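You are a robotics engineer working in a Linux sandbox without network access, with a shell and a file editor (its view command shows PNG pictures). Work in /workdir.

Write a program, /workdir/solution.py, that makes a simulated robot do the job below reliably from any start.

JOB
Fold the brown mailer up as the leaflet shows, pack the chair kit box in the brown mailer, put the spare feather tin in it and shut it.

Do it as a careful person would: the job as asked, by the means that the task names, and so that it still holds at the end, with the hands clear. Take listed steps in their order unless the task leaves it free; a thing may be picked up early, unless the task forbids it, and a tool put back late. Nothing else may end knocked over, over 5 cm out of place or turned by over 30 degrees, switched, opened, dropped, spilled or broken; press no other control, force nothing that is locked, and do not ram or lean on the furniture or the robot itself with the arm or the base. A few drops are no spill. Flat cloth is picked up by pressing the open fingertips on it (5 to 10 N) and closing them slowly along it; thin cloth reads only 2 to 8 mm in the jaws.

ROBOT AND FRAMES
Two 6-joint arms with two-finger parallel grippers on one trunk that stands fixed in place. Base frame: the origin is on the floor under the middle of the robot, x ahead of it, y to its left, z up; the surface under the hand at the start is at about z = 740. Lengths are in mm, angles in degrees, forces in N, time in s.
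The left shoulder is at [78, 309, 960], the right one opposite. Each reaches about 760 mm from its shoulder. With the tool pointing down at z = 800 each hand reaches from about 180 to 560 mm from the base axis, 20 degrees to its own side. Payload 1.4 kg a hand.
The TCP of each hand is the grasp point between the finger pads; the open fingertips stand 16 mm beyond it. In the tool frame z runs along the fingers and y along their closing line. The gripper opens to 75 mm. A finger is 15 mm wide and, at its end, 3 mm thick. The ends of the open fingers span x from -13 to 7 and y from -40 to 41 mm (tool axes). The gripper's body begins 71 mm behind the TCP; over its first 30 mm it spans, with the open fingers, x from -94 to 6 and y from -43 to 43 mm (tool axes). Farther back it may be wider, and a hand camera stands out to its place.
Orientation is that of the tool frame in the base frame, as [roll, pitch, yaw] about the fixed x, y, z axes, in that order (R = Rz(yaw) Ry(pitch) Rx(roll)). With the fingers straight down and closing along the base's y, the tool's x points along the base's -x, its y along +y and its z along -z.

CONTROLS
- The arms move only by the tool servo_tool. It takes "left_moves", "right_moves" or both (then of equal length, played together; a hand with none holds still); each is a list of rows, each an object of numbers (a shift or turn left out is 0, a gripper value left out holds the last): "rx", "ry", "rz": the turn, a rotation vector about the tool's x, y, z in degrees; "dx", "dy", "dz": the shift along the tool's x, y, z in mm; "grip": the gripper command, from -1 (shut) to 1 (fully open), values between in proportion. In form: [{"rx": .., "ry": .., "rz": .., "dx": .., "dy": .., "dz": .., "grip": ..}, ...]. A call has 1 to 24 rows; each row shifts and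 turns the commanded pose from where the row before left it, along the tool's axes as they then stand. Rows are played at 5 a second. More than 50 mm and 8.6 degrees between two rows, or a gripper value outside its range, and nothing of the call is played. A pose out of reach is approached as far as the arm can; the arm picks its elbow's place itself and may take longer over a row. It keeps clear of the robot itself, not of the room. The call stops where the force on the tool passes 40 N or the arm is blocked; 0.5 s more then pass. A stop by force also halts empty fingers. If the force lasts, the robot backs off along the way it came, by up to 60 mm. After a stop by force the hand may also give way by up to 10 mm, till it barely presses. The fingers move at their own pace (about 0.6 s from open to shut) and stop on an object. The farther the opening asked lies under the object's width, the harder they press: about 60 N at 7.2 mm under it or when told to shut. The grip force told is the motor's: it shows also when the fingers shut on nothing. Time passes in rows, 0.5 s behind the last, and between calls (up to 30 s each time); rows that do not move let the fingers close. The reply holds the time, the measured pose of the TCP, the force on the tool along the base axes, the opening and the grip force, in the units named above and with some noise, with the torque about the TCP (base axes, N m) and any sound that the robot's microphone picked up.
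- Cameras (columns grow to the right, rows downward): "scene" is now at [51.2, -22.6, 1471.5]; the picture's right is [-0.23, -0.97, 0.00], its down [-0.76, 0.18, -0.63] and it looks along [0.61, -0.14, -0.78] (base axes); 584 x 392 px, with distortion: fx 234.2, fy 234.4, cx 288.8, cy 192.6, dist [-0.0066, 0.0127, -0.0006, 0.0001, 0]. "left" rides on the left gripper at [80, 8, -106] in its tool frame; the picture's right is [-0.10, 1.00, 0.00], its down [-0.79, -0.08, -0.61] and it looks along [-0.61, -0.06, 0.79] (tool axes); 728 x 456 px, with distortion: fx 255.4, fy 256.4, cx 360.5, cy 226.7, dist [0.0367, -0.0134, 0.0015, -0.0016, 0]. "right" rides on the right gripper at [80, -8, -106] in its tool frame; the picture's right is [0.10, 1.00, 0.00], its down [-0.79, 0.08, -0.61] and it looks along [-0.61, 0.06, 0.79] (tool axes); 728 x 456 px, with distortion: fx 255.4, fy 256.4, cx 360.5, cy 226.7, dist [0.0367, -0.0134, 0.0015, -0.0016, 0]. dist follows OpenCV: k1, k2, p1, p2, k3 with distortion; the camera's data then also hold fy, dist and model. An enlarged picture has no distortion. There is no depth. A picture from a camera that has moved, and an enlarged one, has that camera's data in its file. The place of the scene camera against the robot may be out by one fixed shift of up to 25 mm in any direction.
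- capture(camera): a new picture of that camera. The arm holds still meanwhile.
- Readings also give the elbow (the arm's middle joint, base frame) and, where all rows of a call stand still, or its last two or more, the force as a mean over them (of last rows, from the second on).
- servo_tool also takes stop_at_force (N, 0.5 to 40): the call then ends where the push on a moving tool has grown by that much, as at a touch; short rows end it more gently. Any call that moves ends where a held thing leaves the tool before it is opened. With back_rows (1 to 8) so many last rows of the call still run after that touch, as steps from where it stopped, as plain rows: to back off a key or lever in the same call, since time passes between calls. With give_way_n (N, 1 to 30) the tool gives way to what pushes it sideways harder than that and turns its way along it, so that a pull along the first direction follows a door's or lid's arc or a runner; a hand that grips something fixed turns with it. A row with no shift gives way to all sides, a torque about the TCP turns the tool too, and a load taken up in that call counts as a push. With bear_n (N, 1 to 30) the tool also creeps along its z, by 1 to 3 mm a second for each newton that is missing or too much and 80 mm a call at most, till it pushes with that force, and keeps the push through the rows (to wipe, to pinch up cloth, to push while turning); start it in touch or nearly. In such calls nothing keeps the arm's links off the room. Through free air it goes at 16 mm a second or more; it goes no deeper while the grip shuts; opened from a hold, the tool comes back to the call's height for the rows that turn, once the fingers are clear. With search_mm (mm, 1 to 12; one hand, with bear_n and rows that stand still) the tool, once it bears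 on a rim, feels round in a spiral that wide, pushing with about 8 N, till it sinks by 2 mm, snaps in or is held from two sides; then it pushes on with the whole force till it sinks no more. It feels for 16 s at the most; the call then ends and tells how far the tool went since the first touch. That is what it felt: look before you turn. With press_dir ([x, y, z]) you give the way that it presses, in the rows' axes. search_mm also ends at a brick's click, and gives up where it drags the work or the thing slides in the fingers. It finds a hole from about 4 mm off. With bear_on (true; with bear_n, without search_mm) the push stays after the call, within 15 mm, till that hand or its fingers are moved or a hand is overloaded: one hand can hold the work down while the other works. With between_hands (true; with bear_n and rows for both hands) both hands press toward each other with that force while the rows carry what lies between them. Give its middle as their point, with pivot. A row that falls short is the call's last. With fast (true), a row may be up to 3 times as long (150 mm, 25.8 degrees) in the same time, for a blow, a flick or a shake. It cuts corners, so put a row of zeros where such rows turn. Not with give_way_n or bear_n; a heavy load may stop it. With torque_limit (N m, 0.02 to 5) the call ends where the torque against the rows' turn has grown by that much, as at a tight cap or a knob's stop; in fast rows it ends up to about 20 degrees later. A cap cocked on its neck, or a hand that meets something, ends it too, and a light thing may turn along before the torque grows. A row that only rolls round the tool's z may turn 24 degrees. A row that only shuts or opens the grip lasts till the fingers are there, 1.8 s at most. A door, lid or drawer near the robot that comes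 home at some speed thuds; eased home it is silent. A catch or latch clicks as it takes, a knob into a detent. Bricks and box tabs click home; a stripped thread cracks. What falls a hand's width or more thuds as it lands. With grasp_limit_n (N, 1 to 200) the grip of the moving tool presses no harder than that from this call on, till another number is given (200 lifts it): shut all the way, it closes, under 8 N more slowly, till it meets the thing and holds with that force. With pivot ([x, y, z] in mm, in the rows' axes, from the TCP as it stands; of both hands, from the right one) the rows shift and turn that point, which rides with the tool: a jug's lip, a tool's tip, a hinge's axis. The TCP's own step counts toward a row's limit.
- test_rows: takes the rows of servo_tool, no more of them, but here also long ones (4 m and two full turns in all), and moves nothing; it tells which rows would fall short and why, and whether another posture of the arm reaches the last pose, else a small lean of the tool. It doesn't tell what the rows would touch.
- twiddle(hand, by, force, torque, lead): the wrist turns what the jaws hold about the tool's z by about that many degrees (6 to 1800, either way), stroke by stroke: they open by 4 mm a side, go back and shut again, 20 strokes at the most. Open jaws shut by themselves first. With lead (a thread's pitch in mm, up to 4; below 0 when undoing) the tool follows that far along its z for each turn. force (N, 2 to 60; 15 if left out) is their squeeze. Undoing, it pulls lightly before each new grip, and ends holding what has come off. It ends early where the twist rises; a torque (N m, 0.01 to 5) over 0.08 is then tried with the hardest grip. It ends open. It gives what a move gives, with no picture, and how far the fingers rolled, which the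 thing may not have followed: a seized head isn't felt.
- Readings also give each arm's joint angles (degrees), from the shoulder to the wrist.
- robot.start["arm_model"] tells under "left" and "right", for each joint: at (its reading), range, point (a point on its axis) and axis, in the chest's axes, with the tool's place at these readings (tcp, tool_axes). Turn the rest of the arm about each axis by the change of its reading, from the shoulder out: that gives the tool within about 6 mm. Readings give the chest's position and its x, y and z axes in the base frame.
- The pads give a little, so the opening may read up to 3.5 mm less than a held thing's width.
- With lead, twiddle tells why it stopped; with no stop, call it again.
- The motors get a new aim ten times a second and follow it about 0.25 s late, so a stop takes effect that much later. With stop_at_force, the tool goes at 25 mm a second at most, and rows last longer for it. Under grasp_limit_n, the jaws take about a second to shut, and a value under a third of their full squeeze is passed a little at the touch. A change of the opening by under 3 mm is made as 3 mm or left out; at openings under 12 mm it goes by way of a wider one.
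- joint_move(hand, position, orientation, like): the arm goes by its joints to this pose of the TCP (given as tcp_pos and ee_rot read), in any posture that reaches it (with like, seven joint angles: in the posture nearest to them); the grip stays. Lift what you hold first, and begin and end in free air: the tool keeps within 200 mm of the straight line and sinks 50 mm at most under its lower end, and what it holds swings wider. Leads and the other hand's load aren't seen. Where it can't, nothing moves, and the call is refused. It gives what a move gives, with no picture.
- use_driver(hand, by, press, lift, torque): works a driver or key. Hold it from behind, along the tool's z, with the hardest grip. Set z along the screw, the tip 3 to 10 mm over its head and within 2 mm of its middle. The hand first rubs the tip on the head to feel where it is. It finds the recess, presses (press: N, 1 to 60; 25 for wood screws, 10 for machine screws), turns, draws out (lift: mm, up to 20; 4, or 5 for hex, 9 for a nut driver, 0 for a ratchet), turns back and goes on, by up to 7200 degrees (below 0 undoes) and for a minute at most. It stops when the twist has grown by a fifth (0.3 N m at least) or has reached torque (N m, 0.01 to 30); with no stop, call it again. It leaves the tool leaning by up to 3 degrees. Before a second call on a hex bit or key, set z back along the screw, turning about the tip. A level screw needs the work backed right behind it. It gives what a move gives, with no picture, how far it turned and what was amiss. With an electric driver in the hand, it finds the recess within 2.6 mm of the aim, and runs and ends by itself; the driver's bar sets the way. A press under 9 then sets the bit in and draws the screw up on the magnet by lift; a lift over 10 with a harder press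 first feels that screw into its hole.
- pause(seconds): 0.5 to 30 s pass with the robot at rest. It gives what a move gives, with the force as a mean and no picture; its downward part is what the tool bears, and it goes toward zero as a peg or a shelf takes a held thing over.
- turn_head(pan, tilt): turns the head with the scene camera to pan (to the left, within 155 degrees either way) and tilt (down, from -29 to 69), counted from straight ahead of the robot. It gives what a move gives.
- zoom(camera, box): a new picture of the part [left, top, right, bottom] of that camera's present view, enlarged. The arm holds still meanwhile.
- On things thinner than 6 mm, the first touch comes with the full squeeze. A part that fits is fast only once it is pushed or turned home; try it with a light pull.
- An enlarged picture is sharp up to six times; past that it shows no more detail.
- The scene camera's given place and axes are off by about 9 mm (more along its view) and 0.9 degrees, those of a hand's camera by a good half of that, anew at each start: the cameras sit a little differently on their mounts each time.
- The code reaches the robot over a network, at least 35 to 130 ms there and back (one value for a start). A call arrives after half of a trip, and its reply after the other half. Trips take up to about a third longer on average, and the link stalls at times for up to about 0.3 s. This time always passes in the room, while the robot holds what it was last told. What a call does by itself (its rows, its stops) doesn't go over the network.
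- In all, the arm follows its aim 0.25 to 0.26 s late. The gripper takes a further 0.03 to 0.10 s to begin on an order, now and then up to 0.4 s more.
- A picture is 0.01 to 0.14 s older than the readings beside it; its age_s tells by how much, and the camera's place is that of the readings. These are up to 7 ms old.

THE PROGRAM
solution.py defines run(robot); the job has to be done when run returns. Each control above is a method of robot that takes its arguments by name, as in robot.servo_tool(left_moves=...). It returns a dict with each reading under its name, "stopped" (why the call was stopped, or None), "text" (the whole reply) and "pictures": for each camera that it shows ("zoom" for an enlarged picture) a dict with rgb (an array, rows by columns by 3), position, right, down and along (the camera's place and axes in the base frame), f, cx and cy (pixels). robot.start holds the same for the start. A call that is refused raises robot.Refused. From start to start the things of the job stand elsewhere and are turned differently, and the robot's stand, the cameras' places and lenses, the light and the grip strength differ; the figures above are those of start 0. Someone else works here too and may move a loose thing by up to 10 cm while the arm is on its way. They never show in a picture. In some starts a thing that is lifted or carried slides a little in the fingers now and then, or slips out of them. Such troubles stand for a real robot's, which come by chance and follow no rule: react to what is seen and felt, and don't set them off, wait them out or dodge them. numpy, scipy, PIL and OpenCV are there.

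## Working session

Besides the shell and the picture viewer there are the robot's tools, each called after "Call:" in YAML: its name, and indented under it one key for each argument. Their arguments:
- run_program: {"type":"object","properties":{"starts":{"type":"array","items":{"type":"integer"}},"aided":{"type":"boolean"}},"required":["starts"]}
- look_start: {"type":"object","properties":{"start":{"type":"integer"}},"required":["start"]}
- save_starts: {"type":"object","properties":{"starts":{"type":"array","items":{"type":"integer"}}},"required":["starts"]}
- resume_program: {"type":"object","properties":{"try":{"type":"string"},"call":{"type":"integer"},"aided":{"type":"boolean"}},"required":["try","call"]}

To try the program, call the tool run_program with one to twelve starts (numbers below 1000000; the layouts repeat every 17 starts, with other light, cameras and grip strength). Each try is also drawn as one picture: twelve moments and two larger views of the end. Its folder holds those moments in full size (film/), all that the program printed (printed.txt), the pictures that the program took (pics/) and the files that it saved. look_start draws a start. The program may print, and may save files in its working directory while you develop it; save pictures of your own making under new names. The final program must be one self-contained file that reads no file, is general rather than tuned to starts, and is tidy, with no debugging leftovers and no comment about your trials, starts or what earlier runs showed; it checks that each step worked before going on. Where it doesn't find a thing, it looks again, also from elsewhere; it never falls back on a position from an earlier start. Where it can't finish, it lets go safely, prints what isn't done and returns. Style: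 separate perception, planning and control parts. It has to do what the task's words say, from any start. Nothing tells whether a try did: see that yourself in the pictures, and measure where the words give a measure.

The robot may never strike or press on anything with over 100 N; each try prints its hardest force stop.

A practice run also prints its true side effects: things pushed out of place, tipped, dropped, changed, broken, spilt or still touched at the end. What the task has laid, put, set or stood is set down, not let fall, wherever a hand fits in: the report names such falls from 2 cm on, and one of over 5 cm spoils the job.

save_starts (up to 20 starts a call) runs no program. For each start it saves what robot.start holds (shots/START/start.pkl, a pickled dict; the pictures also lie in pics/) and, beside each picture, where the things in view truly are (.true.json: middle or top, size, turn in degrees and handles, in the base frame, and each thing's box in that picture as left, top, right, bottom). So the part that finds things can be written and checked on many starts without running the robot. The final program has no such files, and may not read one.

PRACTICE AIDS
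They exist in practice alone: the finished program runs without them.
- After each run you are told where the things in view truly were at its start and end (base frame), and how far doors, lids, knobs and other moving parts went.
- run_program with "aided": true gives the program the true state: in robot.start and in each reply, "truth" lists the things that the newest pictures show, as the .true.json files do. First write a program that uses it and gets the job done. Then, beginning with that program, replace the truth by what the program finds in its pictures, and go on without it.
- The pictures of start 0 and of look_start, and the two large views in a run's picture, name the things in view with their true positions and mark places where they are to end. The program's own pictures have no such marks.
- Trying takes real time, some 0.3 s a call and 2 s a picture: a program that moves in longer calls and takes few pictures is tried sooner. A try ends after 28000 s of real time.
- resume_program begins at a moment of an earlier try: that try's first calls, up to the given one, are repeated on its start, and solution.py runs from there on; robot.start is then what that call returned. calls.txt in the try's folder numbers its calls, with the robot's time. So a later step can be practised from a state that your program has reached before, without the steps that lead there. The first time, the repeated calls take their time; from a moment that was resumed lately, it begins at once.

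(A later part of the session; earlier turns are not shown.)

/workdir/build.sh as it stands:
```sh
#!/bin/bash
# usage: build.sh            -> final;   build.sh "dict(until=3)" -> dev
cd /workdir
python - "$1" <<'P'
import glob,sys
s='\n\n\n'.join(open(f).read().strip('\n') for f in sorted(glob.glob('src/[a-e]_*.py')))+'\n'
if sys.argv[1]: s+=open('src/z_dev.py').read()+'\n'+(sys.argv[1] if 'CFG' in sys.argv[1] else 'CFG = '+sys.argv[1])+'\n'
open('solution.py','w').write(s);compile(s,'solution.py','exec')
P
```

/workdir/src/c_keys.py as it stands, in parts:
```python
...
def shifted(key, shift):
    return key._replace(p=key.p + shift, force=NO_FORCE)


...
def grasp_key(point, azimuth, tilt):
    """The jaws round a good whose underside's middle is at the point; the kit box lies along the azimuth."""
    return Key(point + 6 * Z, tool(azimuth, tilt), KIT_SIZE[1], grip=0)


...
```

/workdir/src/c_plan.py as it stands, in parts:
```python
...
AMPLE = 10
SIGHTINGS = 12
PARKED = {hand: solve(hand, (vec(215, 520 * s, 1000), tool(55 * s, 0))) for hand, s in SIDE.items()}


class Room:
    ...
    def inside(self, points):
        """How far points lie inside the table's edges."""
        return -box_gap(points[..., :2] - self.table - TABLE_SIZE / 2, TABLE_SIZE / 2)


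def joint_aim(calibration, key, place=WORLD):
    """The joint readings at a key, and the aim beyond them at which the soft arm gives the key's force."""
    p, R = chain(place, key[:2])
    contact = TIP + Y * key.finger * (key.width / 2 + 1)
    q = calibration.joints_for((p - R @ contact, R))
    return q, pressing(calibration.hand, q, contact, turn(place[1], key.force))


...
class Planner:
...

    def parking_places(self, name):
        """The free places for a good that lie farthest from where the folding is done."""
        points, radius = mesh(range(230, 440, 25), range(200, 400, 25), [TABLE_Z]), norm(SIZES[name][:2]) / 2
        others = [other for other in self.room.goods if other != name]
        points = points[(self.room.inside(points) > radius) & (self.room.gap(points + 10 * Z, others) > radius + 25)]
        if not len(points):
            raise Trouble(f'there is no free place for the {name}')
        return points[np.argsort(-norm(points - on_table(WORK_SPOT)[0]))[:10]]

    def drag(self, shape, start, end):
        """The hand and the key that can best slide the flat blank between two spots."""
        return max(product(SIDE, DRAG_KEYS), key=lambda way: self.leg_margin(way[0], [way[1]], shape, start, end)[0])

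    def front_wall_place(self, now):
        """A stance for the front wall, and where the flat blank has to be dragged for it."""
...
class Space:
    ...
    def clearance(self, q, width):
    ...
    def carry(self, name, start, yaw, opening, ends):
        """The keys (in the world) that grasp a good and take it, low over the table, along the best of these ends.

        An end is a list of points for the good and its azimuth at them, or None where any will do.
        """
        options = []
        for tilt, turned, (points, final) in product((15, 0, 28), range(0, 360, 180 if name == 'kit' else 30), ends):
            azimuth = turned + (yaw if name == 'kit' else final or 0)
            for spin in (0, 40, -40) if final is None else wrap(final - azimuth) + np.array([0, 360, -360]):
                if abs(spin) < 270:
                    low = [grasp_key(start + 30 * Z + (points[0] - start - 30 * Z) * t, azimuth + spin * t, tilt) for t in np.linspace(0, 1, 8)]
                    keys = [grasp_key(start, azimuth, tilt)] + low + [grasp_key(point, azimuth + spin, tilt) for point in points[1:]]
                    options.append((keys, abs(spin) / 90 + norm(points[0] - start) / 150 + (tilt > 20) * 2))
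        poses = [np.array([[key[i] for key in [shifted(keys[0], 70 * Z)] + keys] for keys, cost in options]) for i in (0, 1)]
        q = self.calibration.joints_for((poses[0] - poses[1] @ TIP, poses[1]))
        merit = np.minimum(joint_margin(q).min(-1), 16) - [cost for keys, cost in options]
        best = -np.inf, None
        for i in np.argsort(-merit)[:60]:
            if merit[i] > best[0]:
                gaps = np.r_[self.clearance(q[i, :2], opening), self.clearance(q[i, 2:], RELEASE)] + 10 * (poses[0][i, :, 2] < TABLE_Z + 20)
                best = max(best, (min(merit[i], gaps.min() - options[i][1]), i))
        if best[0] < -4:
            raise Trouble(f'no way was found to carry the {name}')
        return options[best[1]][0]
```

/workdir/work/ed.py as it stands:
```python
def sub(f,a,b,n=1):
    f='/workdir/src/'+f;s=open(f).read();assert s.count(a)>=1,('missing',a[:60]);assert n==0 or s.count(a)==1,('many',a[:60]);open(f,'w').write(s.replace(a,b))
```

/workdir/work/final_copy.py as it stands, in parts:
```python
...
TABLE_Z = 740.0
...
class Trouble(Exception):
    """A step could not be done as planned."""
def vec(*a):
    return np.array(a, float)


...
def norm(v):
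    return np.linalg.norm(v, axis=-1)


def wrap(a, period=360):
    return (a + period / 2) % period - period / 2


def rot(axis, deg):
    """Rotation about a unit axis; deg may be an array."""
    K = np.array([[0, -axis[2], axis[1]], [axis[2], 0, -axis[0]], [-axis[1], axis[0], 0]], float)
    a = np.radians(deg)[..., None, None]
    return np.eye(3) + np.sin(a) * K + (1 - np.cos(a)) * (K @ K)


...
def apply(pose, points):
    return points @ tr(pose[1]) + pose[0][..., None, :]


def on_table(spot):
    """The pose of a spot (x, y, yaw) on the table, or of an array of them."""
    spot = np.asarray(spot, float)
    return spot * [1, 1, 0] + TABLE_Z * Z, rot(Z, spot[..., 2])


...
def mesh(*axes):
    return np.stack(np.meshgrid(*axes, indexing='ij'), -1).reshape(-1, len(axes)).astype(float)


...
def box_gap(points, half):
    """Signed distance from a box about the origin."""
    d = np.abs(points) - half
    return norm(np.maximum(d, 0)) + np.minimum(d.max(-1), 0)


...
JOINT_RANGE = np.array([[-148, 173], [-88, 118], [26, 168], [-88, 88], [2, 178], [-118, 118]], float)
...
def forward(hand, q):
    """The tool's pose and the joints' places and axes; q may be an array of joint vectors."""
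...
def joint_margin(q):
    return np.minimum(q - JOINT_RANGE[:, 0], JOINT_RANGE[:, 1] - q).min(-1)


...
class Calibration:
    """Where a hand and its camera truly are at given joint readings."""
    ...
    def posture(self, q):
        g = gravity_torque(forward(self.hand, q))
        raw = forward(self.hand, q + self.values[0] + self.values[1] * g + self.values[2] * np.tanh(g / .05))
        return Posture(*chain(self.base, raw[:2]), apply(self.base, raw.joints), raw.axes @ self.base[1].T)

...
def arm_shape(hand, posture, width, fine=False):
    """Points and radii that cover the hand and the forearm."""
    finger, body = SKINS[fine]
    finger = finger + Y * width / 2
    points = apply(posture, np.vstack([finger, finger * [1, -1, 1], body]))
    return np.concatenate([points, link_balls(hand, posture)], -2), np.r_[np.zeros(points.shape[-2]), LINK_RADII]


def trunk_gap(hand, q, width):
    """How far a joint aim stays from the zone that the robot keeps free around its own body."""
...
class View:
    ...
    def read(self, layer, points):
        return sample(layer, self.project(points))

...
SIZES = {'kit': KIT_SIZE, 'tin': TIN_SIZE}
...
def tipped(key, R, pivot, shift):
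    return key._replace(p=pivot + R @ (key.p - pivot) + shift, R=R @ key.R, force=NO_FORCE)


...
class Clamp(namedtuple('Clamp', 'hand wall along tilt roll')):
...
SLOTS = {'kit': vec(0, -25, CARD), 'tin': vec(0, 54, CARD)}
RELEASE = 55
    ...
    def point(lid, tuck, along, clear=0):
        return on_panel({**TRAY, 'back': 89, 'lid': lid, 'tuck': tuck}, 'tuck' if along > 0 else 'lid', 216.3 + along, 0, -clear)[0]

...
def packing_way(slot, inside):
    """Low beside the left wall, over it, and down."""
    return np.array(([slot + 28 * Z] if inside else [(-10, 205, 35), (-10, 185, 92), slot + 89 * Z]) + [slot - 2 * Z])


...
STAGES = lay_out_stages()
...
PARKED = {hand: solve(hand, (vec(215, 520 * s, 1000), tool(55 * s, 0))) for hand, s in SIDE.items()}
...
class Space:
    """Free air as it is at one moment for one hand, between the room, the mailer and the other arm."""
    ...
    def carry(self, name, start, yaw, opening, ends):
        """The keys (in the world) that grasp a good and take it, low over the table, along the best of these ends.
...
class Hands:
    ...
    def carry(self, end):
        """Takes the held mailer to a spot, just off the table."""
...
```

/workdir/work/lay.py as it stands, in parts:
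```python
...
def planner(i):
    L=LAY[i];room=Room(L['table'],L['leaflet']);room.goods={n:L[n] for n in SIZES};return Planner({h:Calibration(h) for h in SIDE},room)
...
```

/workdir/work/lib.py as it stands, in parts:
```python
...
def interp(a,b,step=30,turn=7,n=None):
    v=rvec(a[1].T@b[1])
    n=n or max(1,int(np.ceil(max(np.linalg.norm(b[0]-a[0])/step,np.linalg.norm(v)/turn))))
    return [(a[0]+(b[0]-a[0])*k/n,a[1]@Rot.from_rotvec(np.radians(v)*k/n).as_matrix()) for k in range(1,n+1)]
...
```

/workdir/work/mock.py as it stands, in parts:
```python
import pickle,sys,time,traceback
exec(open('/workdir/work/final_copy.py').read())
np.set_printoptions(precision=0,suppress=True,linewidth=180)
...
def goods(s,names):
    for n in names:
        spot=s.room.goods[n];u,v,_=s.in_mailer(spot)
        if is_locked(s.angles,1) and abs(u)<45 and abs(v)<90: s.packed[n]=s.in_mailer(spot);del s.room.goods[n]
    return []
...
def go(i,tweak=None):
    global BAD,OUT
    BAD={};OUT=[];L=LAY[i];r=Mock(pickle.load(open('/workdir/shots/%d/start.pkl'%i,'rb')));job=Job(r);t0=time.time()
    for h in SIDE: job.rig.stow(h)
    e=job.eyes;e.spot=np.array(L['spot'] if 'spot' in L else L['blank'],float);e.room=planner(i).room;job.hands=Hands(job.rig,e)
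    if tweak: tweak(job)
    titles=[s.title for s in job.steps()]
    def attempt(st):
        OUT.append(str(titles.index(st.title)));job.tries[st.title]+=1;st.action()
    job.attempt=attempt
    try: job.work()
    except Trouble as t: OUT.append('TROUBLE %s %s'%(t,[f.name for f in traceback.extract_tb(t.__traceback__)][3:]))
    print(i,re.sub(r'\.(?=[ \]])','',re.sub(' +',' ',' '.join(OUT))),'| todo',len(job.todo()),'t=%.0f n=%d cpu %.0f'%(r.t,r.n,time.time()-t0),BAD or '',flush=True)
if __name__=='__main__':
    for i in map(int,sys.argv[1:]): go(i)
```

```bash
cd /workdir; python - <<'P'
exec(open('work/ed.py').read())
s=open('src/c_plan.py').read()
a=s.index('    def parking_places');b=s.index('    def drag(')
s=s[:a]+'''    def parking_places(self, name):
        """The free places for a good that lie farthest from all that the left hand sweeps low over the table."""
        calibration, radius = self.calibrations['left'], norm(SIZES[name][:2]) / 2
        q = np.array([joint_aim(calibration, key, on_table(stage.best))[0] for stage in STAGES.values() if stage.hand == 'left' for key in stage.keys])
        swept = arm_shape('left', calibration.posture(q), 0)[0]
        points = mesh(range(230, 440, 25), range(200, 400, 25), [TABLE_Z])
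        distance = cKDTree(swept[swept[..., 2] < TABLE_Z + 40][:, :2]).query(points[:, :2])[0]
        gap = self.room.gap(points + 10 * Z, [other for other in self.room.goods if other != name])
        free = np.flatnonzero(np.min([distance - 15, gap - 25, self.room.inside(points)], 0) > radius)
        if not len(free):
            raise Trouble(f'there is no free place for the {name}')
        return points[free[np.argsort(-distance[free])[:12]]]

'''+s[b:]
a=s.index("        merit = np.minimum(joint_margin(q).min(-1), 16)")
s=s[:a]+'''        costs = np.array([cost for keys, cost in options]) + norm(np.maximum(16 - joint_margin(q), 0))
        best = np.inf, None
        for i in np.argsort(costs)[:60]:
            if costs[i] < best[0] and joint_margin(q[i]).min() > 2:
                gaps = np.r_[self.clearance(q[i, :2], opening), self.clearance(q[i, 2:], RELEASE)] + 10 * (poses[0][i, :, 2] < TABLE_Z + 20)
                if gaps.min() > -8:
                    best = min(best, (costs[i] + norm(np.maximum(16 - gaps, 0)), i))
        if best[1] is None:
            raise Trouble(f'no way was found to carry the {name}')
        return options[best[1]][0]
'''
open('src/c_plan.py','w').write(s)
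P
./build.sh; cp solution.py work/final_copy.py; cd work;  export OMP_NUM_THREADS=1 OPENBLAS_NUM_THREADS=1
cat > sweep.sh <<'P'
#!/bin/bash
cd /workdir/work; export OMP_NUM_THREADS=1 OPENBLAS_NUM_THREADS=1
timeout 560 python mock.py $1 > m_a.txt 2>&1 &
timeout 560 python mock.py $2 > m_b.txt 2>&1; wait; cat m_a.txt m_b.txt | sed -E 's/T C\[ 372 -135 2\]/W/g; s/ 10 11 T C\[355 -90 31\] 12 13 T C\[352 -68 17\] 14 T 15/ ../; s/ 0 1 2 2 2 2 3//; s/ 5 T C\[ 361 -131 -3\] 6 7/ 567/' | cut -c1-300
P
chmod +x sweep.sh; ./sweep.sh "0 1 2 4 5 6 8" "9 10 11 12 13 15 16"
```

```text
0 ASIDE-tin[355 325 180] T C[ 342 -140 0] 4 W 567 W T 8 9 .. | todo 0 t=671 n=223 cpu 15 
1 T C[ 430 -226 -50] T C[ 342 -140 0] T 4 ASIDE-tin[405 350 180] W 567 W T 8 T C[ 369 -136 7] 9 W .. | todo 0 t=708 n=228 cpu 19 
2 T 4 W 567 W T 8 T C[ 336 -170 16] 9 ASIDE-kit[ 305 350 -131] W .. | todo 0 t=716 n=232 cpu 20 
4 ASIDE-kit[230 325 150] T C[ 342 -140 0] 4 W 567 W T 8 T C[ 350 -136 16] 9 W .. | todo 0 t=682 n=222 cpu 18 {('pick_up', 'left'): array([  6., -19.]), ('transfer', 'left'): array([ 7., -3.])}
5 T C[ 342 -140 0] 4 W 567 W T 8 ASIDE-tin[ 230 325 -150] T C[ 347 -141 16] 9 ASIDE-kit[405 325 153] W .. | todo 0 t=742 n=247 cpu 21 
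6 ASIDE-tin[430 350 180] T C[ 339 -146 -5] T 4 W 567 W T 8 T C[ 367 -136 4] 9 TROUBLE there is no free place for the kit ['fold_side', 'prepare', 'g', 'set_aside', 'parking_places'] | todo 7 t=468 n=153 cpu 14 
8 ASIDE-tin[355 325 180] T C[ 342 -140 0] T 4 W 567 W T 8 T C[ 367 -136 4] 9 .. | todo 0 t=704 n=229 cpu 19 
9 ASIDE-tin[305 350 180] T C[ 342 -140 0] 4 W 567 ASIDE-kit[430 325 117] W 8 T C[ 372 -136 7] 9 .. | todo 0 t=701 n=231 cpu 19 
10 ASIDE-tin[380 350 180] T C[ 342 -140 0] T 4 W 567 TROUBLE there is no free place for the kit ['fold_ear', 'prepare', 'g', 'set_aside', 'parking_places'] | todo 9 t=397 n=135 cpu 11 
11 ASIDE-tin[230 200 150] T C[ 317 -202 -7] T 4 W 5 T C[ 347 -136 -5] 6 T C[ 339 -136 5] 7 T C[ 358 -141 9] T 8 T C[ 316 -346 9] 9 ASIDE-kit[330 325 178] W .. | todo 0 t=770 n=252 cpu 23 
12 ASIDE-tin[305 350 180] T C[ 323 -197 -7] T 4 W 5 T C[ 347 -136 -5] 6 T C[ 339 -136 5] 7 T C[ 352 -136 7] T 8 T C[ 325 -334 11] 9 W .. | todo 0 t=741 n=237 cpu 23 
13 T C[ 342 -140 0] T 4 W 567 W T 8 T C[ 369 -136 14] 9 ASIDE-kit[355 350 113] ASIDE-tin[255 200 150] W .. | todo 0 t=770 n=247 cpu 21 
15 T C[ 317 -197 -5] T 4 T C[ 367 -136 2] 5 T C[ 347 -136 -5] 6 T C[ 339 -136 5] 7 T C[ 366 -151 14] T 8 T C[ 339 -324 13] 9 ASIDE-kit[330 350 108] T C[ 377 -136 7] .. | todo 0 t=772 n=250 cpu 25 
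16 ASIDE-tin[ 430 350 -120] T C[ 342 -168 -7] T 4 ASIDE-kit[280 300 137] W 567 W T 8 T C[ 361 -141 14] 9 W .. | todo 0 t=733 n=241 cpu 18 
```

```bash
cd /workdir; python - <<'P'
exec(open('work/ed.py').read())
sub('c_plan.py','''"""The free places for a good that lie farthest from all that the left hand sweeps low over the table."""''','''"""The nearest free places for a good beside all that the left hand sweeps low over the table."""''')
sub('c_plan.py','mesh(range(230, 440, 25), range(200, 400, 25), [TABLE_Z])','mesh(range(255, 440, 20), range(200, 400, 20), [TABLE_Z])')
sub('c_plan.py','''        free = np.flatnonzero(np.min([distance - 15, gap - 25, self.room.inside(points)], 0) > radius)
        if not len(free):
            raise Trouble(f'there is no free place for the {name}')
        return points[free[np.argsort(-distance[free])[:12]]]
''','''        points = points[(np.minimum(distance - 15, gap - 25) > radius) & (self.room.inside(points) > 40)]
        if not len(points):
            raise Trouble(f'there is no free place for the {name}')
        return points[:16]
''')
sub('c_plan.py',"if costs[i] < best[0] and joint_margin(q[i]).min() > 2:","if costs[i] < best[0] and min(joint_margin(q[i]).min(), trunk_gap('left', q[i], opening).min()) > 3:")
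sub('c_plan.py',"for i in np.argsort(costs)[:60]:","for i in np.argsort(costs)[:120]:")
P
./build.sh; cp solution.py work/final_copy.py; work/sweep.sh "0 1 2 4 5 6 8" "9 10 11 12 13 15 16"
```

```text
0 ASIDE-tin[355 280 180] T C[ 342 -140 0] 4 W 567 W T 8 9 .. | todo 0 t=674 n=223 cpu 18 
1 T C[ 430 -226 -50] T C[ 342 -140 0] T 4 ASIDE-tin[355 280 180] W 567 W T 8 T C[ 369 -136 7] 9 W .. | todo 0 t=709 n=229 cpu 21 
2 T 4 W 567 W T 8 T C[ 336 -170 16] 9 ASIDE-kit[ 315 320 -131] W .. | todo 0 t=716 n=232 cpu 21 
4 ASIDE-kit[295 320 150] T C[ 342 -140 0] 4 W 567 W T 8 T C[ 350 -136 16] 9 W .. | todo 0 t=681 n=222 cpu 19 
5 T C[ 342 -140 0] 4 W 567 W T 8 ASIDE-tin[255 200 150] T C[ 347 -141 16] 9 ASIDE-kit[315 320 153] W .. | todo 0 t=738 n=245 cpu 20 
6 ASIDE-tin[415 300 150] T C[ 339 -146 -5] T 4 W 567 W T 8 T C[ 367 -136 4] 9 ASIDE-kit[315 340 158] T .. | todo 0 t=744 n=244 cpu 19 
8 ASIDE-tin[355 280 180] T C[ 342 -140 0] T 4 W 567 W T 8 T C[ 367 -136 4] 9 .. | todo 0 t=708 n=229 cpu 18 
9 ASIDE-tin[355 280 180] T C[ 342 -140 0] 4 W 567 ASIDE-kit[435 380 117] W 8 T C[ 372 -136 7] 9 .. | todo 0 t=700 n=230 cpu 19 
10 ASIDE-tin[355 280 180] T C[ 342 -140 0] T 4 W 567 ASIDE-kit[435 380 144] W 8 T C[ 367 -136 4] 9 .. | todo 0 t=721 n=235 cpu 19 
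11 ASIDE-tin[255 280 180] T C[ 317 -202 -7] T 4 W 5 T C[ 347 -136 -5] 6 T C[ 339 -136 5] 7 T C[ 358 -141 9] T 8 T C[ 316 -346 9] 9 TROUBLE there is no free place for the kit ['fold_side', 'prepare', 'g', 'set_aside', 'parking_places'] | todo 7 t=496 n=163 cpu 17 
12 ASIDE-tin[275 260 180] T C[ 323 -197 -7] T 4 W 5 T C[ 347 -136 -5] 6 T C[ 339 -136 5] 7 T C[ 352 -136 7] T 8 T C[ 325 -334 11] 9 W 10 11 T C[355 -90 31] TROUBLE no way was found to carry the kit ['pack', 'transfer', 'pick_up', 'carry'] | todo 5 t=566 n=183 cpu 20 
13 T C[ 342 -140 0] T 4 W 567 W T 8 T C[ 369 -136 14] 9 ASIDE-kit[315 320 113] ASIDE-tin[275 200 150] W .. | todo 0 t=771 n=248 cpu 21 
15 T C[ 317 -197 -5] T 4 T C[ 367 -136 2] 5 T C[ 347 -136 -5] 6 T C[ 339 -136 5] 7 T C[ 366 -151 14] T 8 T C[ 339 -324 13] 9 ASIDE-kit[255 280 108] ASIDE-kit[255 280 108] ASIDE-kit[255 280 108] ASIDE-kit[255 280 108] ASIDE-kit[255 280 108] ASIDE-kit[255 280 108] ASIDE-kit[255 280 108] ASIDE-kit[255 
16 ASIDE-tin[ 255 200 -150] T C[ 342 -168 -7] T 4 ASIDE-kit[315 320 137] W 567 W T 8 T C[ 361 -141 14] 9 W .. | todo 0 t=729 n=240 cpu 19 
```

```bash
cd /workdir/work; export OMP_NUM_THREADS=1 OPENBLAS_NUM_THREADS=1; cat > t3.py <<'P'
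exec(open('mock.py').read().replace("__name__=='__main__'","0"))
for i in range(17):
  P=planner(i);c=Calibration('left',Calibration.USUAL+0);P.calibrations['left']=c;o=[]
  for name in SIZES:
    g=P.room.goods[name];start=vec(*g[:2],740);best=[]
    for tilt in (0,15,28):
      for az in (g[2]+np.array([0,180]) if name=='kit' else np.arange(0,360,30)):
        keys=[shifted(grasp_key(start,az,tilt),70*Z),grasp_key(start+30*Z,az,tilt),grasp_key(start,az,tilt)]
        q=np.array([joint_aim(c,k)[0] for k in keys]);pts,r=arm_shape('left',c.posture(q),75,True)
        m=[joint_margin(q).min(),trunk_gap('left',q,75).min(),(P.room.gap(pts,[n for n in SIZES if n!=name])-r).min()];best.append((min(m),tilt,wrap(az),*m))
    best.sort(reverse=True);o.append('%s %s: %s'%(name,g,' '.join(str(vec(*b[1:])) for b in best[:2])))
  print(i,re.sub(r'\.(?=[ \]])','',re.sub(' +',' ',' | '.join(o))))
P
timeout 300 python t3.py
```

```text
0 kit [512 184 -18]: [ 28 -18 65 204 80] [ 15 -18 44 224 60] | tin [347 88 0]: [ 15 -90 51 124 95] [ 15 -60 51 116 91]
1 kit [481 236 123]: [ 28 -57 58 234 62] [ 15 -57 44 245 54] | tin [430 114 0]: [ 28 30 54 127 76] [ 28 0 52 112 57]
2 kit [374 238 49]: [ 15 49 43 112 65] [ 0 49 42 135 43] | tin [234 107 0]: [ 0 60 20 15 60] [ 0 -60 42 15 92]
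3 kit [263 306 100]: [ 0 -80 20 39 68] [ 15 100 18 27 79] | tin [278 143 0]: [ 0 -60 44 60 91] [ 0 -90 40 54 102]
4 kit [295 55 150]: [ 0 -30 38 52 90] [ 15 -30 46 18 81] | tin [256 201 0]: [ 0 -60 30 37 47] [ 0 -90 26 32 54]
5 kit [415 236 153]: [ 28 -27 36 116 54] [ 15 -27 51 135 35] | tin [224 109 0]: [ 0 30 32 10 100] [ 0 0 36 9 95]
6 kit [381 185 158]: [ 15 -22 46 96 142] [ 0 -22 38 129 118] | tin [475 -39 0]: [ 28 -30 47 180 92] [ 28 -60 45 234 66]
7 kit [422 315 169]: [ 15 -11 52 129 54] [ 28 -11 36 108 61] | tin [489 209 0]: [ 28 -60 57 248 44] [ 15 -30 48 213 43]
8 kit [488 302 97]: [ 15 -83 33 263 67] [ 0 -83 31 265 66] | tin [362 133 0]: [ 15 30 50 77 106] [ 15 -90 50 139 114]
9 kit [432 157 117]: [ 28 -63 52 198 96] [ 15 -63 49 206 95] | tin [301 21 0]: [ 15 -60 54 70 107] [ 15 -90 53 77 104]
10 kit [488 100 144]: [ 15 -36 43 219 48] [ 28 -36 67 202 40] | tin [385 109 0]: [15 0 54 88 46] [28 0 43 67 52]
11 kit [355 214 178]: [15 -2 37 59 55] [ 0 -2 42 94 26] | tin [349 -26 0]: [ 28 -60 56 107 55] [ 28 -30 57 53 66]
12 kit [233 151 85]: [ 28 -95 14 5 84] [ 15 -95 20 3 78] | tin [364 66 0]: [15 0 52 67 54] [28 30 46 60 54]
13 kit [374 287 113]: [ 0 -67 43 153 43] [ 15 -67 42 147 58] | tin [321 175 0]: [ 0 -90 44 97 50] [ 0 30 45 68 42]
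14 kit [296 391 -1]: [ 0 -1 40 39 48] [15 -1 24 -1 43] | tin [230 296 0]: [ 0 60 15 11 41] [ 0 -60 16 11 47]
15 kit [335 213 108]: [ 0 -72 45 113 47] [ 15 -72 35 108 53] | tin [201 95 0]: [ 0 0 35 9 59] [ 0 30 30 2 73]
16 kit [364 134 -43]: [ 15 -43 47 104 42] [ 0 -43 38 131 34] | tin [375 30 0]: [ 15 -90 45 152 48] [ 28 -90 58 152 41]
```

```bash
cd /workdir/work; export OMP_NUM_THREADS=1 OPENBLAS_NUM_THREADS=1; cat > t3.py <<'P'
exec(open('mock.py').read().replace("__name__=='__main__'","0"))
c=Calibration('left',Calibration.USUAL+0)
def parts(q,width):
    points, radii = arm_shape('left', forward('left', q), width)
    points, radii = points[..., :-8, :], np.maximum(radii[:-8] - 6, 0)
    plate = box_gap(points - [0, 0, 824], [162, 431, 32])-radii-4
    column = np.hypot(np.hypot(points[..., 0] - 35, np.abs(points[..., 1]) - 300), np.maximum(np.abs(points[..., 2] - 921) - 71, 0)) - 80-radii-4
    return 'plate %.0f(%d) col %.0f(%d) j%d %.0f'%(plate.min(),plate.argmin()-len(radii),column.min(),column.argmin()-len(radii),np.minimum(q-JOINT_RANGE[:,0],JOINT_RANGE[:,1]-q).argmin()+1,joint_margin(q))
for tilt in (-10,0,15,28):
  for az in (-95,85):
   for lean in (0,10):
    o=[]
    for z in (0,30,70):
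        k=grasp_key(vec(233,151,740+z),az,tilt);k=k._replace(R=rot(Y,lean)@k.R);o.append(parts(joint_aim(c,k)[0],75))
    print(tilt,az,lean,' | '.join(o))
P
timeout 300 python t3.py
```

```text
-10 -95 0 plate -0(-44) col 125(-42) j3 38 | plate -0(-44) col 122(-42) j3 39 | plate 7(-44) col 121(-42) j4 42
-10 -95 10 plate 9(-44) col 132(-42) j3 45 | plate 9(-44) col 130(-42) j4 43 | plate 21(-44) col 129(-42) j4 34
-10 85 0 plate 10(-58) col 81(-60) j6 10 | plate 10(-58) col 73(-60) j6 10 | plate 19(-62) col 71(-60) j6 10
-10 85 10 plate 22(-58) col 86(-60) j6 13 | plate 22(-58) col 81(-60) j6 13 | plate 29(-70) col 80(-60) j6 13
0 -95 0 plate 1(-44) col 118(-42) j3 30 | plate 1(-44) col 114(-42) j3 32 | plate 15(-48) col 114(-42) j3 35
0 -95 10 plate 13(-44) col 125(-42) j3 38 | plate 13(-44) col 123(-42) j3 39 | plate 27(-52) col 123(-42) j4 40
0 85 0 plate 9(-58) col 78(-60) j6 2 | plate 9(-58) col 73(-60) j6 2 | plate 18(-62) col 73(-60) j6 2
0 85 10 plate 21(-58) col 87(-60) j6 7 | plate 21(-58) col 84(-60) j6 7 | plate 29(-70) col 84(-60) j6 7
15 -95 0 plate 3(-44) col 109(-42) j3 20 | plate 7(-44) col 105(-42) j3 22 | plate 19(-46) col 104(-42) j3 27
15 -95 10 plate 19(-44) col 116(-42) j3 29 | plate 23(-42) col 113(-42) j3 31 | plate 29(-52) col 113(-42) j3 35
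15 85 0 plate 7(-58) col 80(-60) j6 -10 | plate 7(-58) col 79(-60) j6 -10 | plate 16(-62) col 79(-60) j6 -10
15 85 10 plate 19(-58) col 93(-60) j6 -3 | plate 19(-58) col 93(-60) j6 -3 | plate 27(-62) col 93(-60) j6 -3
28 -95 0 plate 5(-44) col 94(-6) j3 14 | plate 13(-42) col 97(-6) j3 16 | plate 19(-42) col 97(-42) j3 20
28 -95 10 plate 23(-42) col 109(-42) j3 23 | plate 23(-42) col 105(-42) j3 25 | plate 28(-46) col 105(-42) j3 29
28 85 0 plate 6(-58) col 87(-60) j6 -20 | plate 6(-58) col 87(-60) j6 -20 | plate 13(-62) col 87(-60) j6 -20
28 85 10 plate 16(-58) col 103(-60) j6 -12 | plate 16(-58) col 103(-60) j6 -12 | plate 23(-62) col 103(-60) j6 -12
```

```bash
cd /workdir; python - <<'P'
exec(open('work/ed.py').read())
s=open('src/c_plan.py').read()
a=s.index('    def parking_places');b=s.index('    def drag(')
s=s[:a]+'''    def free_places(self, name, goods):
        """Places for a good beside all that the left hand sweeps through in the stages."""
        calibration, radius = self.calibrations['left'], norm(SIZES[name][:2]) / 2
        q = np.array([joint_aim(calibration, key, on_table(stage.best))[0] for stage in STAGES.values() if stage.hand == 'left' for key in stage.keys])
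        swept, radii = arm_shape('left', calibration.posture(q), 0)
        points = mesh(range(255, 440, 20), range(200, 400, 20), [TABLE_Z])
        beside = np.maximum(norm(swept[..., :2] - points[:, None, None, :2]) - radius, 0)
        gap = (np.hypot(beside, np.maximum(swept[..., 2] - TABLE_Z - SIZES[name][2], 0)) - radii).min((1, 2))
        return points[(gap > 17) & (self.room.gap(points + 10 * Z, goods) > radius + 25) & (self.room.inside(points) > 40)]

    def parking_places(self, name):
        """The nearest free places; those for the tin leave the most room for the kit box."""
        points = self.free_places(name, [other for other in self.room.goods if other != name])
        if not len(points):
            raise Trouble(f'there is no free place for the {name}')
        if name == 'tin':
            left_over = (norm(points[:, None] - self.free_places('kit', [])) > 112).sum(1)
            points = points[left_over >= min(left_over.max(), 5)]
        return points[:16]

'''+s[b:]
open('src/c_plan.py','w').write(s)
sub('c_plan.py','''        options = []
        for tilt, turned''','''        def gripping(point, azimuth, tilt):
            key, lean = grasp_key(point, azimuth, tilt), np.clip((NEAR_BODY - point[0]) / 6, 0, 7)
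            return tipped(key, rot(Y, lean), key.p, lean / 2 * Z)
        options = []
        for tilt, turned''')
sub('c_plan.py',"low = [grasp_key(start + 30","low = [gripping(start + 30")
sub('c_plan.py',"keys = [grasp_key(start, azimuth, tilt)] + low + [grasp_key(point, azimuth + spin, tilt) for point in points[1:]]","keys = [gripping(start, azimuth, tilt)] + low + [gripping(point, azimuth + spin, tilt) for point in points[1:]]")
sub('c_plan.py','''        An end is a list of points for the good and its azimuth at them, or None where any will do.
''','''        An end is a list of points for the good and its azimuth at them, or None where any will do.
        Near the robot's body the hand leans away from it.
''')
sub('c_plan.py',"SIGHTINGS = 12\n","SIGHTINGS = 12\nNEAR_BODY = 270\n")
P
./build.sh; cp solution.py work/final_copy.py; work/sweep.sh "0 1 2 3 4 5 6 7 8" "9 10 11 12 13 14 15 16"
```

```text
0 ASIDE-tin[355 280 180] T C[ 342 -140 0] 4 W 567 W T 8 9 .. | todo 0 t=672 n=223 cpu 14 
1 T C[ 430 -226 -50] T C[ 342 -140 0] T 4 ASIDE-tin[335 280 180] W 567 W T 8 T C[ 369 -136 7] 9 W .. | todo 0 t=707 n=228 cpu 18 
2 T 4 W 567 W T 8 T C[ 336 -170 16] 9 ASIDE-kit[ 255 280 -171] W 10 11 T C[355 -90 31] TROUBLE no way was found to carry the kit ['pack', 'transfer', 'pick_up', 'carry'] | todo 5 t=544 n=176 cpu 14 
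3 T C[ 342 -140 0] 4 W 567 T C[ 367 -136 4] T 8 T C[ 330 -197 16] 9 W .. | todo 0 t=679 n=219 cpu 16 
4 ASIDE-kit[255 320 150] T C[ 342 -140 0] 4 W 567 W T 8 T C[ 350 -136 16] 9 W 10 11 T C[355 -90 31] TROUBLE no way was found to carry the kit ['pack', 'transfer', 'pick_up', 'carry'] | todo 5 t=512 n=170 cpu 13 
5 T C[ 342 -140 0] 4 W 567 W T 8 ASIDE-tin[255 200 180] T C[ 347 -141 16] 9 ASIDE-kit[315 320 153] W .. | todo 0 t=737 n=245 cpu 18 
6 ASIDE-tin[435 280 180] T C[ 339 -146 -5] T 4 W 567 W T 8 T C[ 367 -136 4] 9 ASIDE-kit[315 320 158] T .. | todo 0 t=743 n=244 cpu 18 
7 T C[ 342 -140 0] 4 W 567 W T 8 T C[ 367 -136 4] 9 .. | todo 0 t=656 n=213 cpu 13 
8 ASIDE-tin[335 280 180] T C[ 342 -140 0] T 4 W 567 W T 8 T C[ 367 -136 4] 9 .. | todo 0 t=704 n=228 cpu 16 
9 ASIDE-tin[315 280 180] T C[ 342 -140 0] 4 W 567 ASIDE-kit[435 320 117] W 8 T C[ 372 -136 7] 9 .. | todo 0 t=699 n=230 cpu 17 
10 ASIDE-tin[415 280 180] T C[ 342 -140 0] T 4 W 567 ASIDE-kit[315 340 144] W 8 T C[ 367 -136 4] 9 .. | todo 0 t=718 n=235 cpu 17 
11 ASIDE-tin[375 300 90] T C[ 317 -202 -7] T 4 W 5 T C[ 347 -136 -5] 6 T C[ 339 -136 5] 7 T C[ 358 -141 9] T 8 T C[ 316 -346 9] 9 ASIDE-kit[255 280 178] W 10 11 T C[355 -90 31] TROUBLE no way was found to carry the kit ['pack', 'transfer', 'pick_up', 'carry'] | todo 5 t=603 n=200 cpu 17 
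12 ASIDE-tin[255 280 180] T C[ 323 -197 -7] T 4 W 5 T C[ 347 -136 -5] 6 T C[ 339 -136 5] 7 T C[ 352 -136 7] T 8 T C[ 325 -334 11] 9 W .. | todo 0 t=738 n=236 cpu 19 
13 T C[ 342 -140 0] T 4 W 567 W T 8 T C[ 369 -136 14] 9 ASIDE-kit[315 320 113] ASIDE-tin[255 200 180] W .. | todo 0 t=767 n=247 cpu 20 
14 T C[ 342 -140 0] 4 W 567 W T 8 T C[ 344 -170 18] 9 W 10 11 T C[355 -90 31] TROUBLE no way was found to carry the kit ['pack', 'transfer', 'pick_up', 'carry'] | todo 5 t=504 n=165 cpu 11 
15 T C[ 317 -197 -5] T 4 T C[ 367 -136 2] 5 T C[ 347 -136 -5] 6 T C[ 339 -136 5] 7 T C[ 366 -151 14] T 8 T C[ 339 -324 13] 9 ASIDE-kit[275 300 108] T C[ 377 -136 7] .. | todo 0 t=770 n=250 cpu 21 
16 ASIDE-tin[ 255 200 -150] T C[ 342 -168 -7] T 4 ASIDE-kit[255 320 177] W 567 W T 8 T C[ 361 -141 14] 9 W 10 11 T C[355 -90 31] TROUBLE no way was found to carry the kit ['pack', 'transfer', 'pick_up', 'carry'] | todo 5 t=556 n=186 cpu 15 
```

```bash
cd /workdir; python - <<'P'
exec(open('work/ed.py').read())
sub('c_plan.py',"        return points[:16]\n","        return points[np.argsort(np.abs(points[:, 0] - NEAR_BODY - 45))[:16]]\n")
sub('c_plan.py','"""The nearest free places; those','"""The handiest free places; those')
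s=open('src/c_plan.py').read()
a=s.index('        options = []\n        for tilt, turned');b=s.index("        poses = [np.array([[key[i]")
s=s[:a]+'''        options, shares = [], np.linspace(0, 1, 8)
        for points, final in ends:
            low = np.linspace(start + 30 * Z, points[0], 8)
            low[1:-1, 0] = np.maximum(low[1:-1, 0], NEAR_BODY + 35)
            for tilt, turned in product((15, 0, 28), range(0, 360, 180 if name == 'kit' else 30)):
                azimuth = turned + (yaw if name == 'kit' else final or 0)
                for spin in (0, 40, -40) if final is None else wrap(final - azimuth) + np.array([0, 360, -360]):
                    turns = np.r_[0, shares, np.ones(len(points) - 1)] * spin
                    keys = [gripping(point, azimuth + turn, tilt) for point, turn in zip([start, *low, *points[1:]], turns)]
                    options.append((keys, abs(spin) / 60 + norm(points[0] - start) / 150 + (tilt > 20) * 2 + 99 * (abs(spin) > 270)))
'''+s[b:]
s=s.replace("for point, turn in zip([start, *low, *points[1:]], turns)]","for point, spun in zip([start, *low, *points[1:]], turns)]").replace("azimuth + turn, tilt)","azimuth + spun, tilt)")
s=s.replace(" + 99 * (abs(spin) > 270)","")
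open('src/c_plan.py','w').write(s)
P
./build.sh; cp solution.py work/final_copy.py; work/sweep.sh "0 1 2 3 4 5 6 7 8" "9 10 11 12 13 14 15 16"
```

```text
0 ASIDE-tin[355 280 180] T C[ 342 -140 0] 4 W 567 W T 8 9 .. | todo 0 t=672 n=223 cpu 14 
1 T C[ 430 -226 -50] T C[ 342 -140 0] T 4 ASIDE-tin[335 280 180] W 567 W T 8 T C[ 369 -136 7] 9 W .. | todo 0 t=708 n=228 cpu 19 
2 T 4 W 567 W T 8 T C[ 336 -170 16] 9 ASIDE-kit[ 335 320 -131] W .. | todo 0 t=716 n=230 cpu 18 
3 T C[ 342 -140 0] 4 W 567 T C[ 367 -136 4] T 8 T C[ 330 -197 16] 9 W .. | todo 0 t=678 n=218 cpu 17 
4 ASIDE-kit[295 320 150] T C[ 342 -140 0] 4 W 567 W T 8 T C[ 350 -136 16] 9 W .. | todo 0 t=682 n=223 cpu 16 
5 T C[ 342 -140 0] 4 W 567 W T 8 ASIDE-tin[255 200 180] T C[ 347 -141 16] 9 ASIDE-kit[335 320 153] W .. | todo 0 t=741 n=246 cpu 19 
6 ASIDE-tin[435 280 180] T C[ 339 -146 -5] T 4 W 567 W T 8 T C[ 367 -136 4] 9 ASIDE-kit[315 320 158] T .. | todo 0 t=743 n=244 cpu 19 
7 T C[ 342 -140 0] 4 W 567 W T 8 T C[ 367 -136 4] 9 .. | todo 0 t=656 n=213 cpu 14 
8 ASIDE-tin[335 280 180] T C[ 342 -140 0] T 4 W 567 W T 8 T C[ 367 -136 4] 9 .. | todo 0 t=704 n=228 cpu 16 
9 ASIDE-tin[315 280 180] T C[ 342 -140 0] 4 W 567 ASIDE-kit[435 320 117] W 8 T C[ 372 -136 7] 9 .. | todo 0 t=698 n=230 cpu 16 
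10 ASIDE-tin[415 280 180] T C[ 342 -140 0] T 4 W 567 ASIDE-kit[315 340 144] W 8 T C[ 367 -136 4] 9 .. | todo 0 t=718 n=235 cpu 18 
11 ASIDE-tin[375 300 90] T C[ 317 -202 -7] T 4 W 5 T C[ 347 -136 -5] 6 T C[ 339 -136 5] 7 T C[ 358 -141 9] T 8 T C[ 316 -346 9] 9 ASIDE-kit[255 280 178] W 10 11 T C[355 -90 31] TROUBLE no way was found to carry the kit ['pack', 'transfer', 'pick_up', 'carry'] | todo 5 t=604 n=200 cpu 17 
12 ASIDE-tin[255 260 180] T C[ 323 -197 -7] T 4 W 5 T C[ 347 -136 -5] 6 T C[ 339 -136 5] 7 T C[ 352 -136 7] T 8 T C[ 325 -334 11] 9 W .. | todo 0 t=740 n=236 cpu 20 
13 T C[ 342 -140 0] T 4 W 567 W T 8 T C[ 369 -136 14] 9 ASIDE-kit[335 320 113] ASIDE-tin[255 200 180] W .. | todo 0 t=770 n=248 cpu 20 
14 T C[ 342 -140 0] 4 W 567 W T 8 T C[ 344 -170 18] 9 W 10 11 T C[355 -90 31] TROUBLE no way was found to carry the kit ['pack', 'transfer', 'pick_up', 'carry'] | todo 5 t=504 n=165 cpu 12 
15 T C[ 317 -197 -5] T 4 T C[ 367 -136 2] 5 T C[ 347 -136 -5] 6 T C[ 339 -136 5] 7 T C[ 366 -151 14] T 8 T C[ 339 -324 13] 9 ASIDE-kit[275 300 108] T C[ 377 -136 7] 10 11 T C[355 -90 31] 12 TROUBLE no way was found to carry the tin ['pack', 'transfer', 'pick_up', 'carry'] | todo 4 t=629 n=208 cpu 20
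16 ASIDE-tin[ 275 200 -150] T C[ 342 -168 -7] T 4 ASIDE-kit[335 320 137] W 567 W T 8 T C[ 361 -141 14] 9 W .. | todo 0 t=728 n=239 cpu 19 
```

```bash
cd /workdir/work; export OMP_NUM_THREADS=1 OPENBLAS_NUM_THREADS=1; cat > t3.py <<'P'
src=open('final_copy.py').read().replace("        best = np.inf, None\n        for i in np.argsort(costs)","        DBG.update(locals())\n        best = np.inf, None\n        for i in np.argsort(costs)")
DBG={}
exec(open('mock.py').read().replace("__name__=='__main__'","0").replace("open('/workdir/work/final_copy.py').read()","src"))
for i,name,start,yaw in ((11,'kit',(255,280),178),(14,'kit',(296,391),-1),(15,'tin',(201,95),0)):
    P=planner(i);P.calibrations['left']=Calibration('left',Calibration.USUAL+0);spot=vec(355,-90,31);shape=STAGES['pack'].shape
    S=Space(P,'left',spot,shape,arm_shape('right',forward('right',PARKED['right']),75,True),[])
    way=apply(on_table(spot),packing_way(SLOTS[name],False))
    try: S.carry(name,vec(*start,740),yaw,75,[(way,-59)]);print('ok')
    except Trouble: pass
    q=DBG['q'];m=np.minimum(joint_margin(q).min(1),trunk_gap('left',q,75).min(1))
    for j in np.argsort(-m)[:2]:
        k=DBG['options'][j][0][0];print(i,k.R[:,2]*100,np.degrees(np.arctan2(-k.R[1,0],-k.R[0,0])),'\n  j',joint_margin(q[j]),'\n  t',trunk_gap('left',q[j],75),'\n  c',S.clearance(q[j],55))
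P
timeout 300 python t3.py
```

```text
11 [ 22.  -1. -98.] -1.9787591150113155 
  j [20. 13. 15. 25. 27. 29. 32. 36. 40. 37. 47. 24. 35.] 
  t [ 10. -12.  10.  25.  29.  35.  43.  54.  66.  20.  46. 150. 135.] 
  c [14. -8. 14. 29. 33. 37.  9.  7.  5. 26. 28. -0.  1.]
11 [  -4.   -0. -100.] -2.0019038207366604 
  j [ 34.  29.  30.  41.  43.  46.  49.  51.  49.  47.  35. -13. -13.] 
  t [ 43.  17.  43.  66.  70.  75.  81.  88.  91.  28.  50. 134. 136.] 
  c [47.  7. 37. 37. 37. 34.  1. -1. -5.  3. 18.  9.  1.]
14 [ 26.  -0. -97.] -1.0 
  j [30. 24. 26. 25. 24. 25. 28. 32. 38. 37. 47. 24. 35.] 
  t [ 54.  -1.  17.  25.  29.  35.  43.  53.  65.  20.  46. 150. 135.] 
  c [58.  3. 21. 29. 33. 37. 37. 18.  7. 26. 28. -0.  1.]
14 [   0.   -0. -100.] -1.0 
  j [ 45.  40.  41.  40.  39.  41.  44.  48.  50.  47.  35. -13. -13.] 
  t [ 91.  39.  58.  66.  69.  74.  80.  88.  91.  28.  50. 134. 136.] 
  c [76.  6. 36. 37. 37. 38. 39. -1. -2.  3. 18.  9.  1.]
15 [-12.   0. -99.] 1.0075082832519613 
  j [42. 40. 42. 49. 48. 48. 47. 47. 47. 47. 35. 18. 34.] 
  t [ 30.  22.  32.  66.  69.  74.  80.  87.  91.  28.  50. 120. 109.] 
  c [ 35.   9.  13. -11. -13. -12. -10.  -5.  -6.   3.  18.   6.   3.]
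15 [-12.  -0. -99.] -29.182127530172504 
  j [41. 43. 45. 48. 48. 47. 47. 47. 47. 47. 35. 18. 34.] 
  t [ 13.  11.  11.  79.  82.  87.  91.  91.  89.  28.  50. 120. 109.] 
  c [ 21.   7.  12. -12. -10.  -7.  -3.  -5.  -8.   3.  18.   6.   3.]
```

```bash
cd /workdir; python - <<'P'
exec(open('work/ed.py').read())
sub('c_plan.py',"points = mesh(range(255, 440, 20), range(200, 400, 20), [TABLE_Z])","points = mesh(np.arange(NEAR_BODY - 35 + radius, 440, 20), range(200, 400, 20), [TABLE_Z])")
sub('c_plan.py',"np.maximum(low[1:-1, 0], NEAR_BODY + 35)","np.maximum(low[1:-1, 0], NEAR_BODY + np.interp(low[1:-1, 1], [100, 200], [-55, 35]))")
sub('c_plan.py',"product((15, 0, 28), range(0, 360","product((15, 8, 0, 28), range(0, 360")
P
./build.sh; cp solution.py work/final_copy.py; work/sweep.sh "1 2 4 5 6 9" "10 11 12 13 14 15 16"
```

```text
1 T C[ 430 -226 -50] T C[ 342 -140 0] T 4 ASIDE-tin[307 280 180] W 567 W T 8 T C[ 369 -136 7] 9 W .. | todo 0 t=708 n=228 cpu 18 
2 T 4 W 567 W T 8 T C[ 336 -170 16] 9 ASIDE-kit[ 352 320 -131] W .. | todo 0 t=716 n=230 cpu 21 
4 ASIDE-kit[292 320 150] T C[ 342 -140 0] 4 W 567 W T 8 T C[ 350 -136 16] 9 W .. | todo 0 t=683 n=223 cpu 19 
5 T C[ 342 -140 0] 4 W 567 W T 8 ASIDE-tin[267 200 180] T C[ 347 -141 16] 9 ASIDE-kit[352 320 153] W .. | todo 0 t=741 n=247 cpu 21 
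6 ASIDE-tin[307 280 90] T C[ 339 -146 -5] T 4 W 567 W T 8 T C[ 367 -136 4] 9 ASIDE-kit[412 320 158] T .. | todo 0 t=745 n=243 cpu 18 
9 ASIDE-tin[307 280 180] T C[ 342 -140 0] 4 W 567 ASIDE-kit[432 320 117] W 8 T C[ 372 -136 7] 9 .. | todo 0 t=699 n=230 cpu 19 
10 ASIDE-tin[427 280 180] T C[ 342 -140 0] T 4 W 567 ASIDE-kit[312 320 144] W 8 T C[ 367 -136 4] 9 .. | todo 0 t=718 n=235 cpu 18 
11 ASIDE-tin[347 300 90] T C[ 317 -202 -7] T 4 W 5 T C[ 347 -136 -5] 6 T C[ 339 -136 5] 7 T C[ 358 -141 9] T 8 T C[ 316 -346 9] 9 TROUBLE there is no free place for the kit ['fold_side', 'prepare', 'g', 'set_aside', 'parking_places'] | todo 7 t=498 n=163 cpu 16 
12 ASIDE-tin[267 260 180] T C[ 323 -197 -7] T 4 W 5 T C[ 347 -136 -5] 6 T C[ 339 -136 5] 7 T C[ 352 -136 7] T 8 T C[ 325 -334 11] 9 W .. | todo 0 t=738 n=236 cpu 20 
13 T C[ 342 -140 0] T 4 W 567 W T 8 T C[ 369 -136 14] 9 ASIDE-kit[352 320 113] ASIDE-tin[267 200 180] W .. | todo 0 t=770 n=248 cpu 21 
14 T C[ 342 -140 0] 4 W 567 W T 8 T C[ 344 -170 18] 9 W 10 11 T C[355 -90 31] TROUBLE no way was found to carry the kit ['pack', 'transfer', 'pick_up', 'carry'] | todo 5 t=504 n=165 cpu 13 
15 T C[ 317 -197 -5] T 4 T C[ 367 -136 2] 5 T C[ 347 -136 -5] 6 T C[ 339 -136 5] 7 T C[ 366 -151 14] T 8 T C[ 339 -324 13] 9 ASIDE-kit[332 320 108] T C[ 377 -136 7] .. | todo 0 t=773 n=252 cpu 25 
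16 ASIDE-tin[ 267 200 -150] T C[ 342 -168 -7] T 4 ASIDE-kit[352 320 137] W 567 W T 8 T C[ 361 -141 14] 9 W .. | todo 0 t=729 n=240 cpu 22 
```

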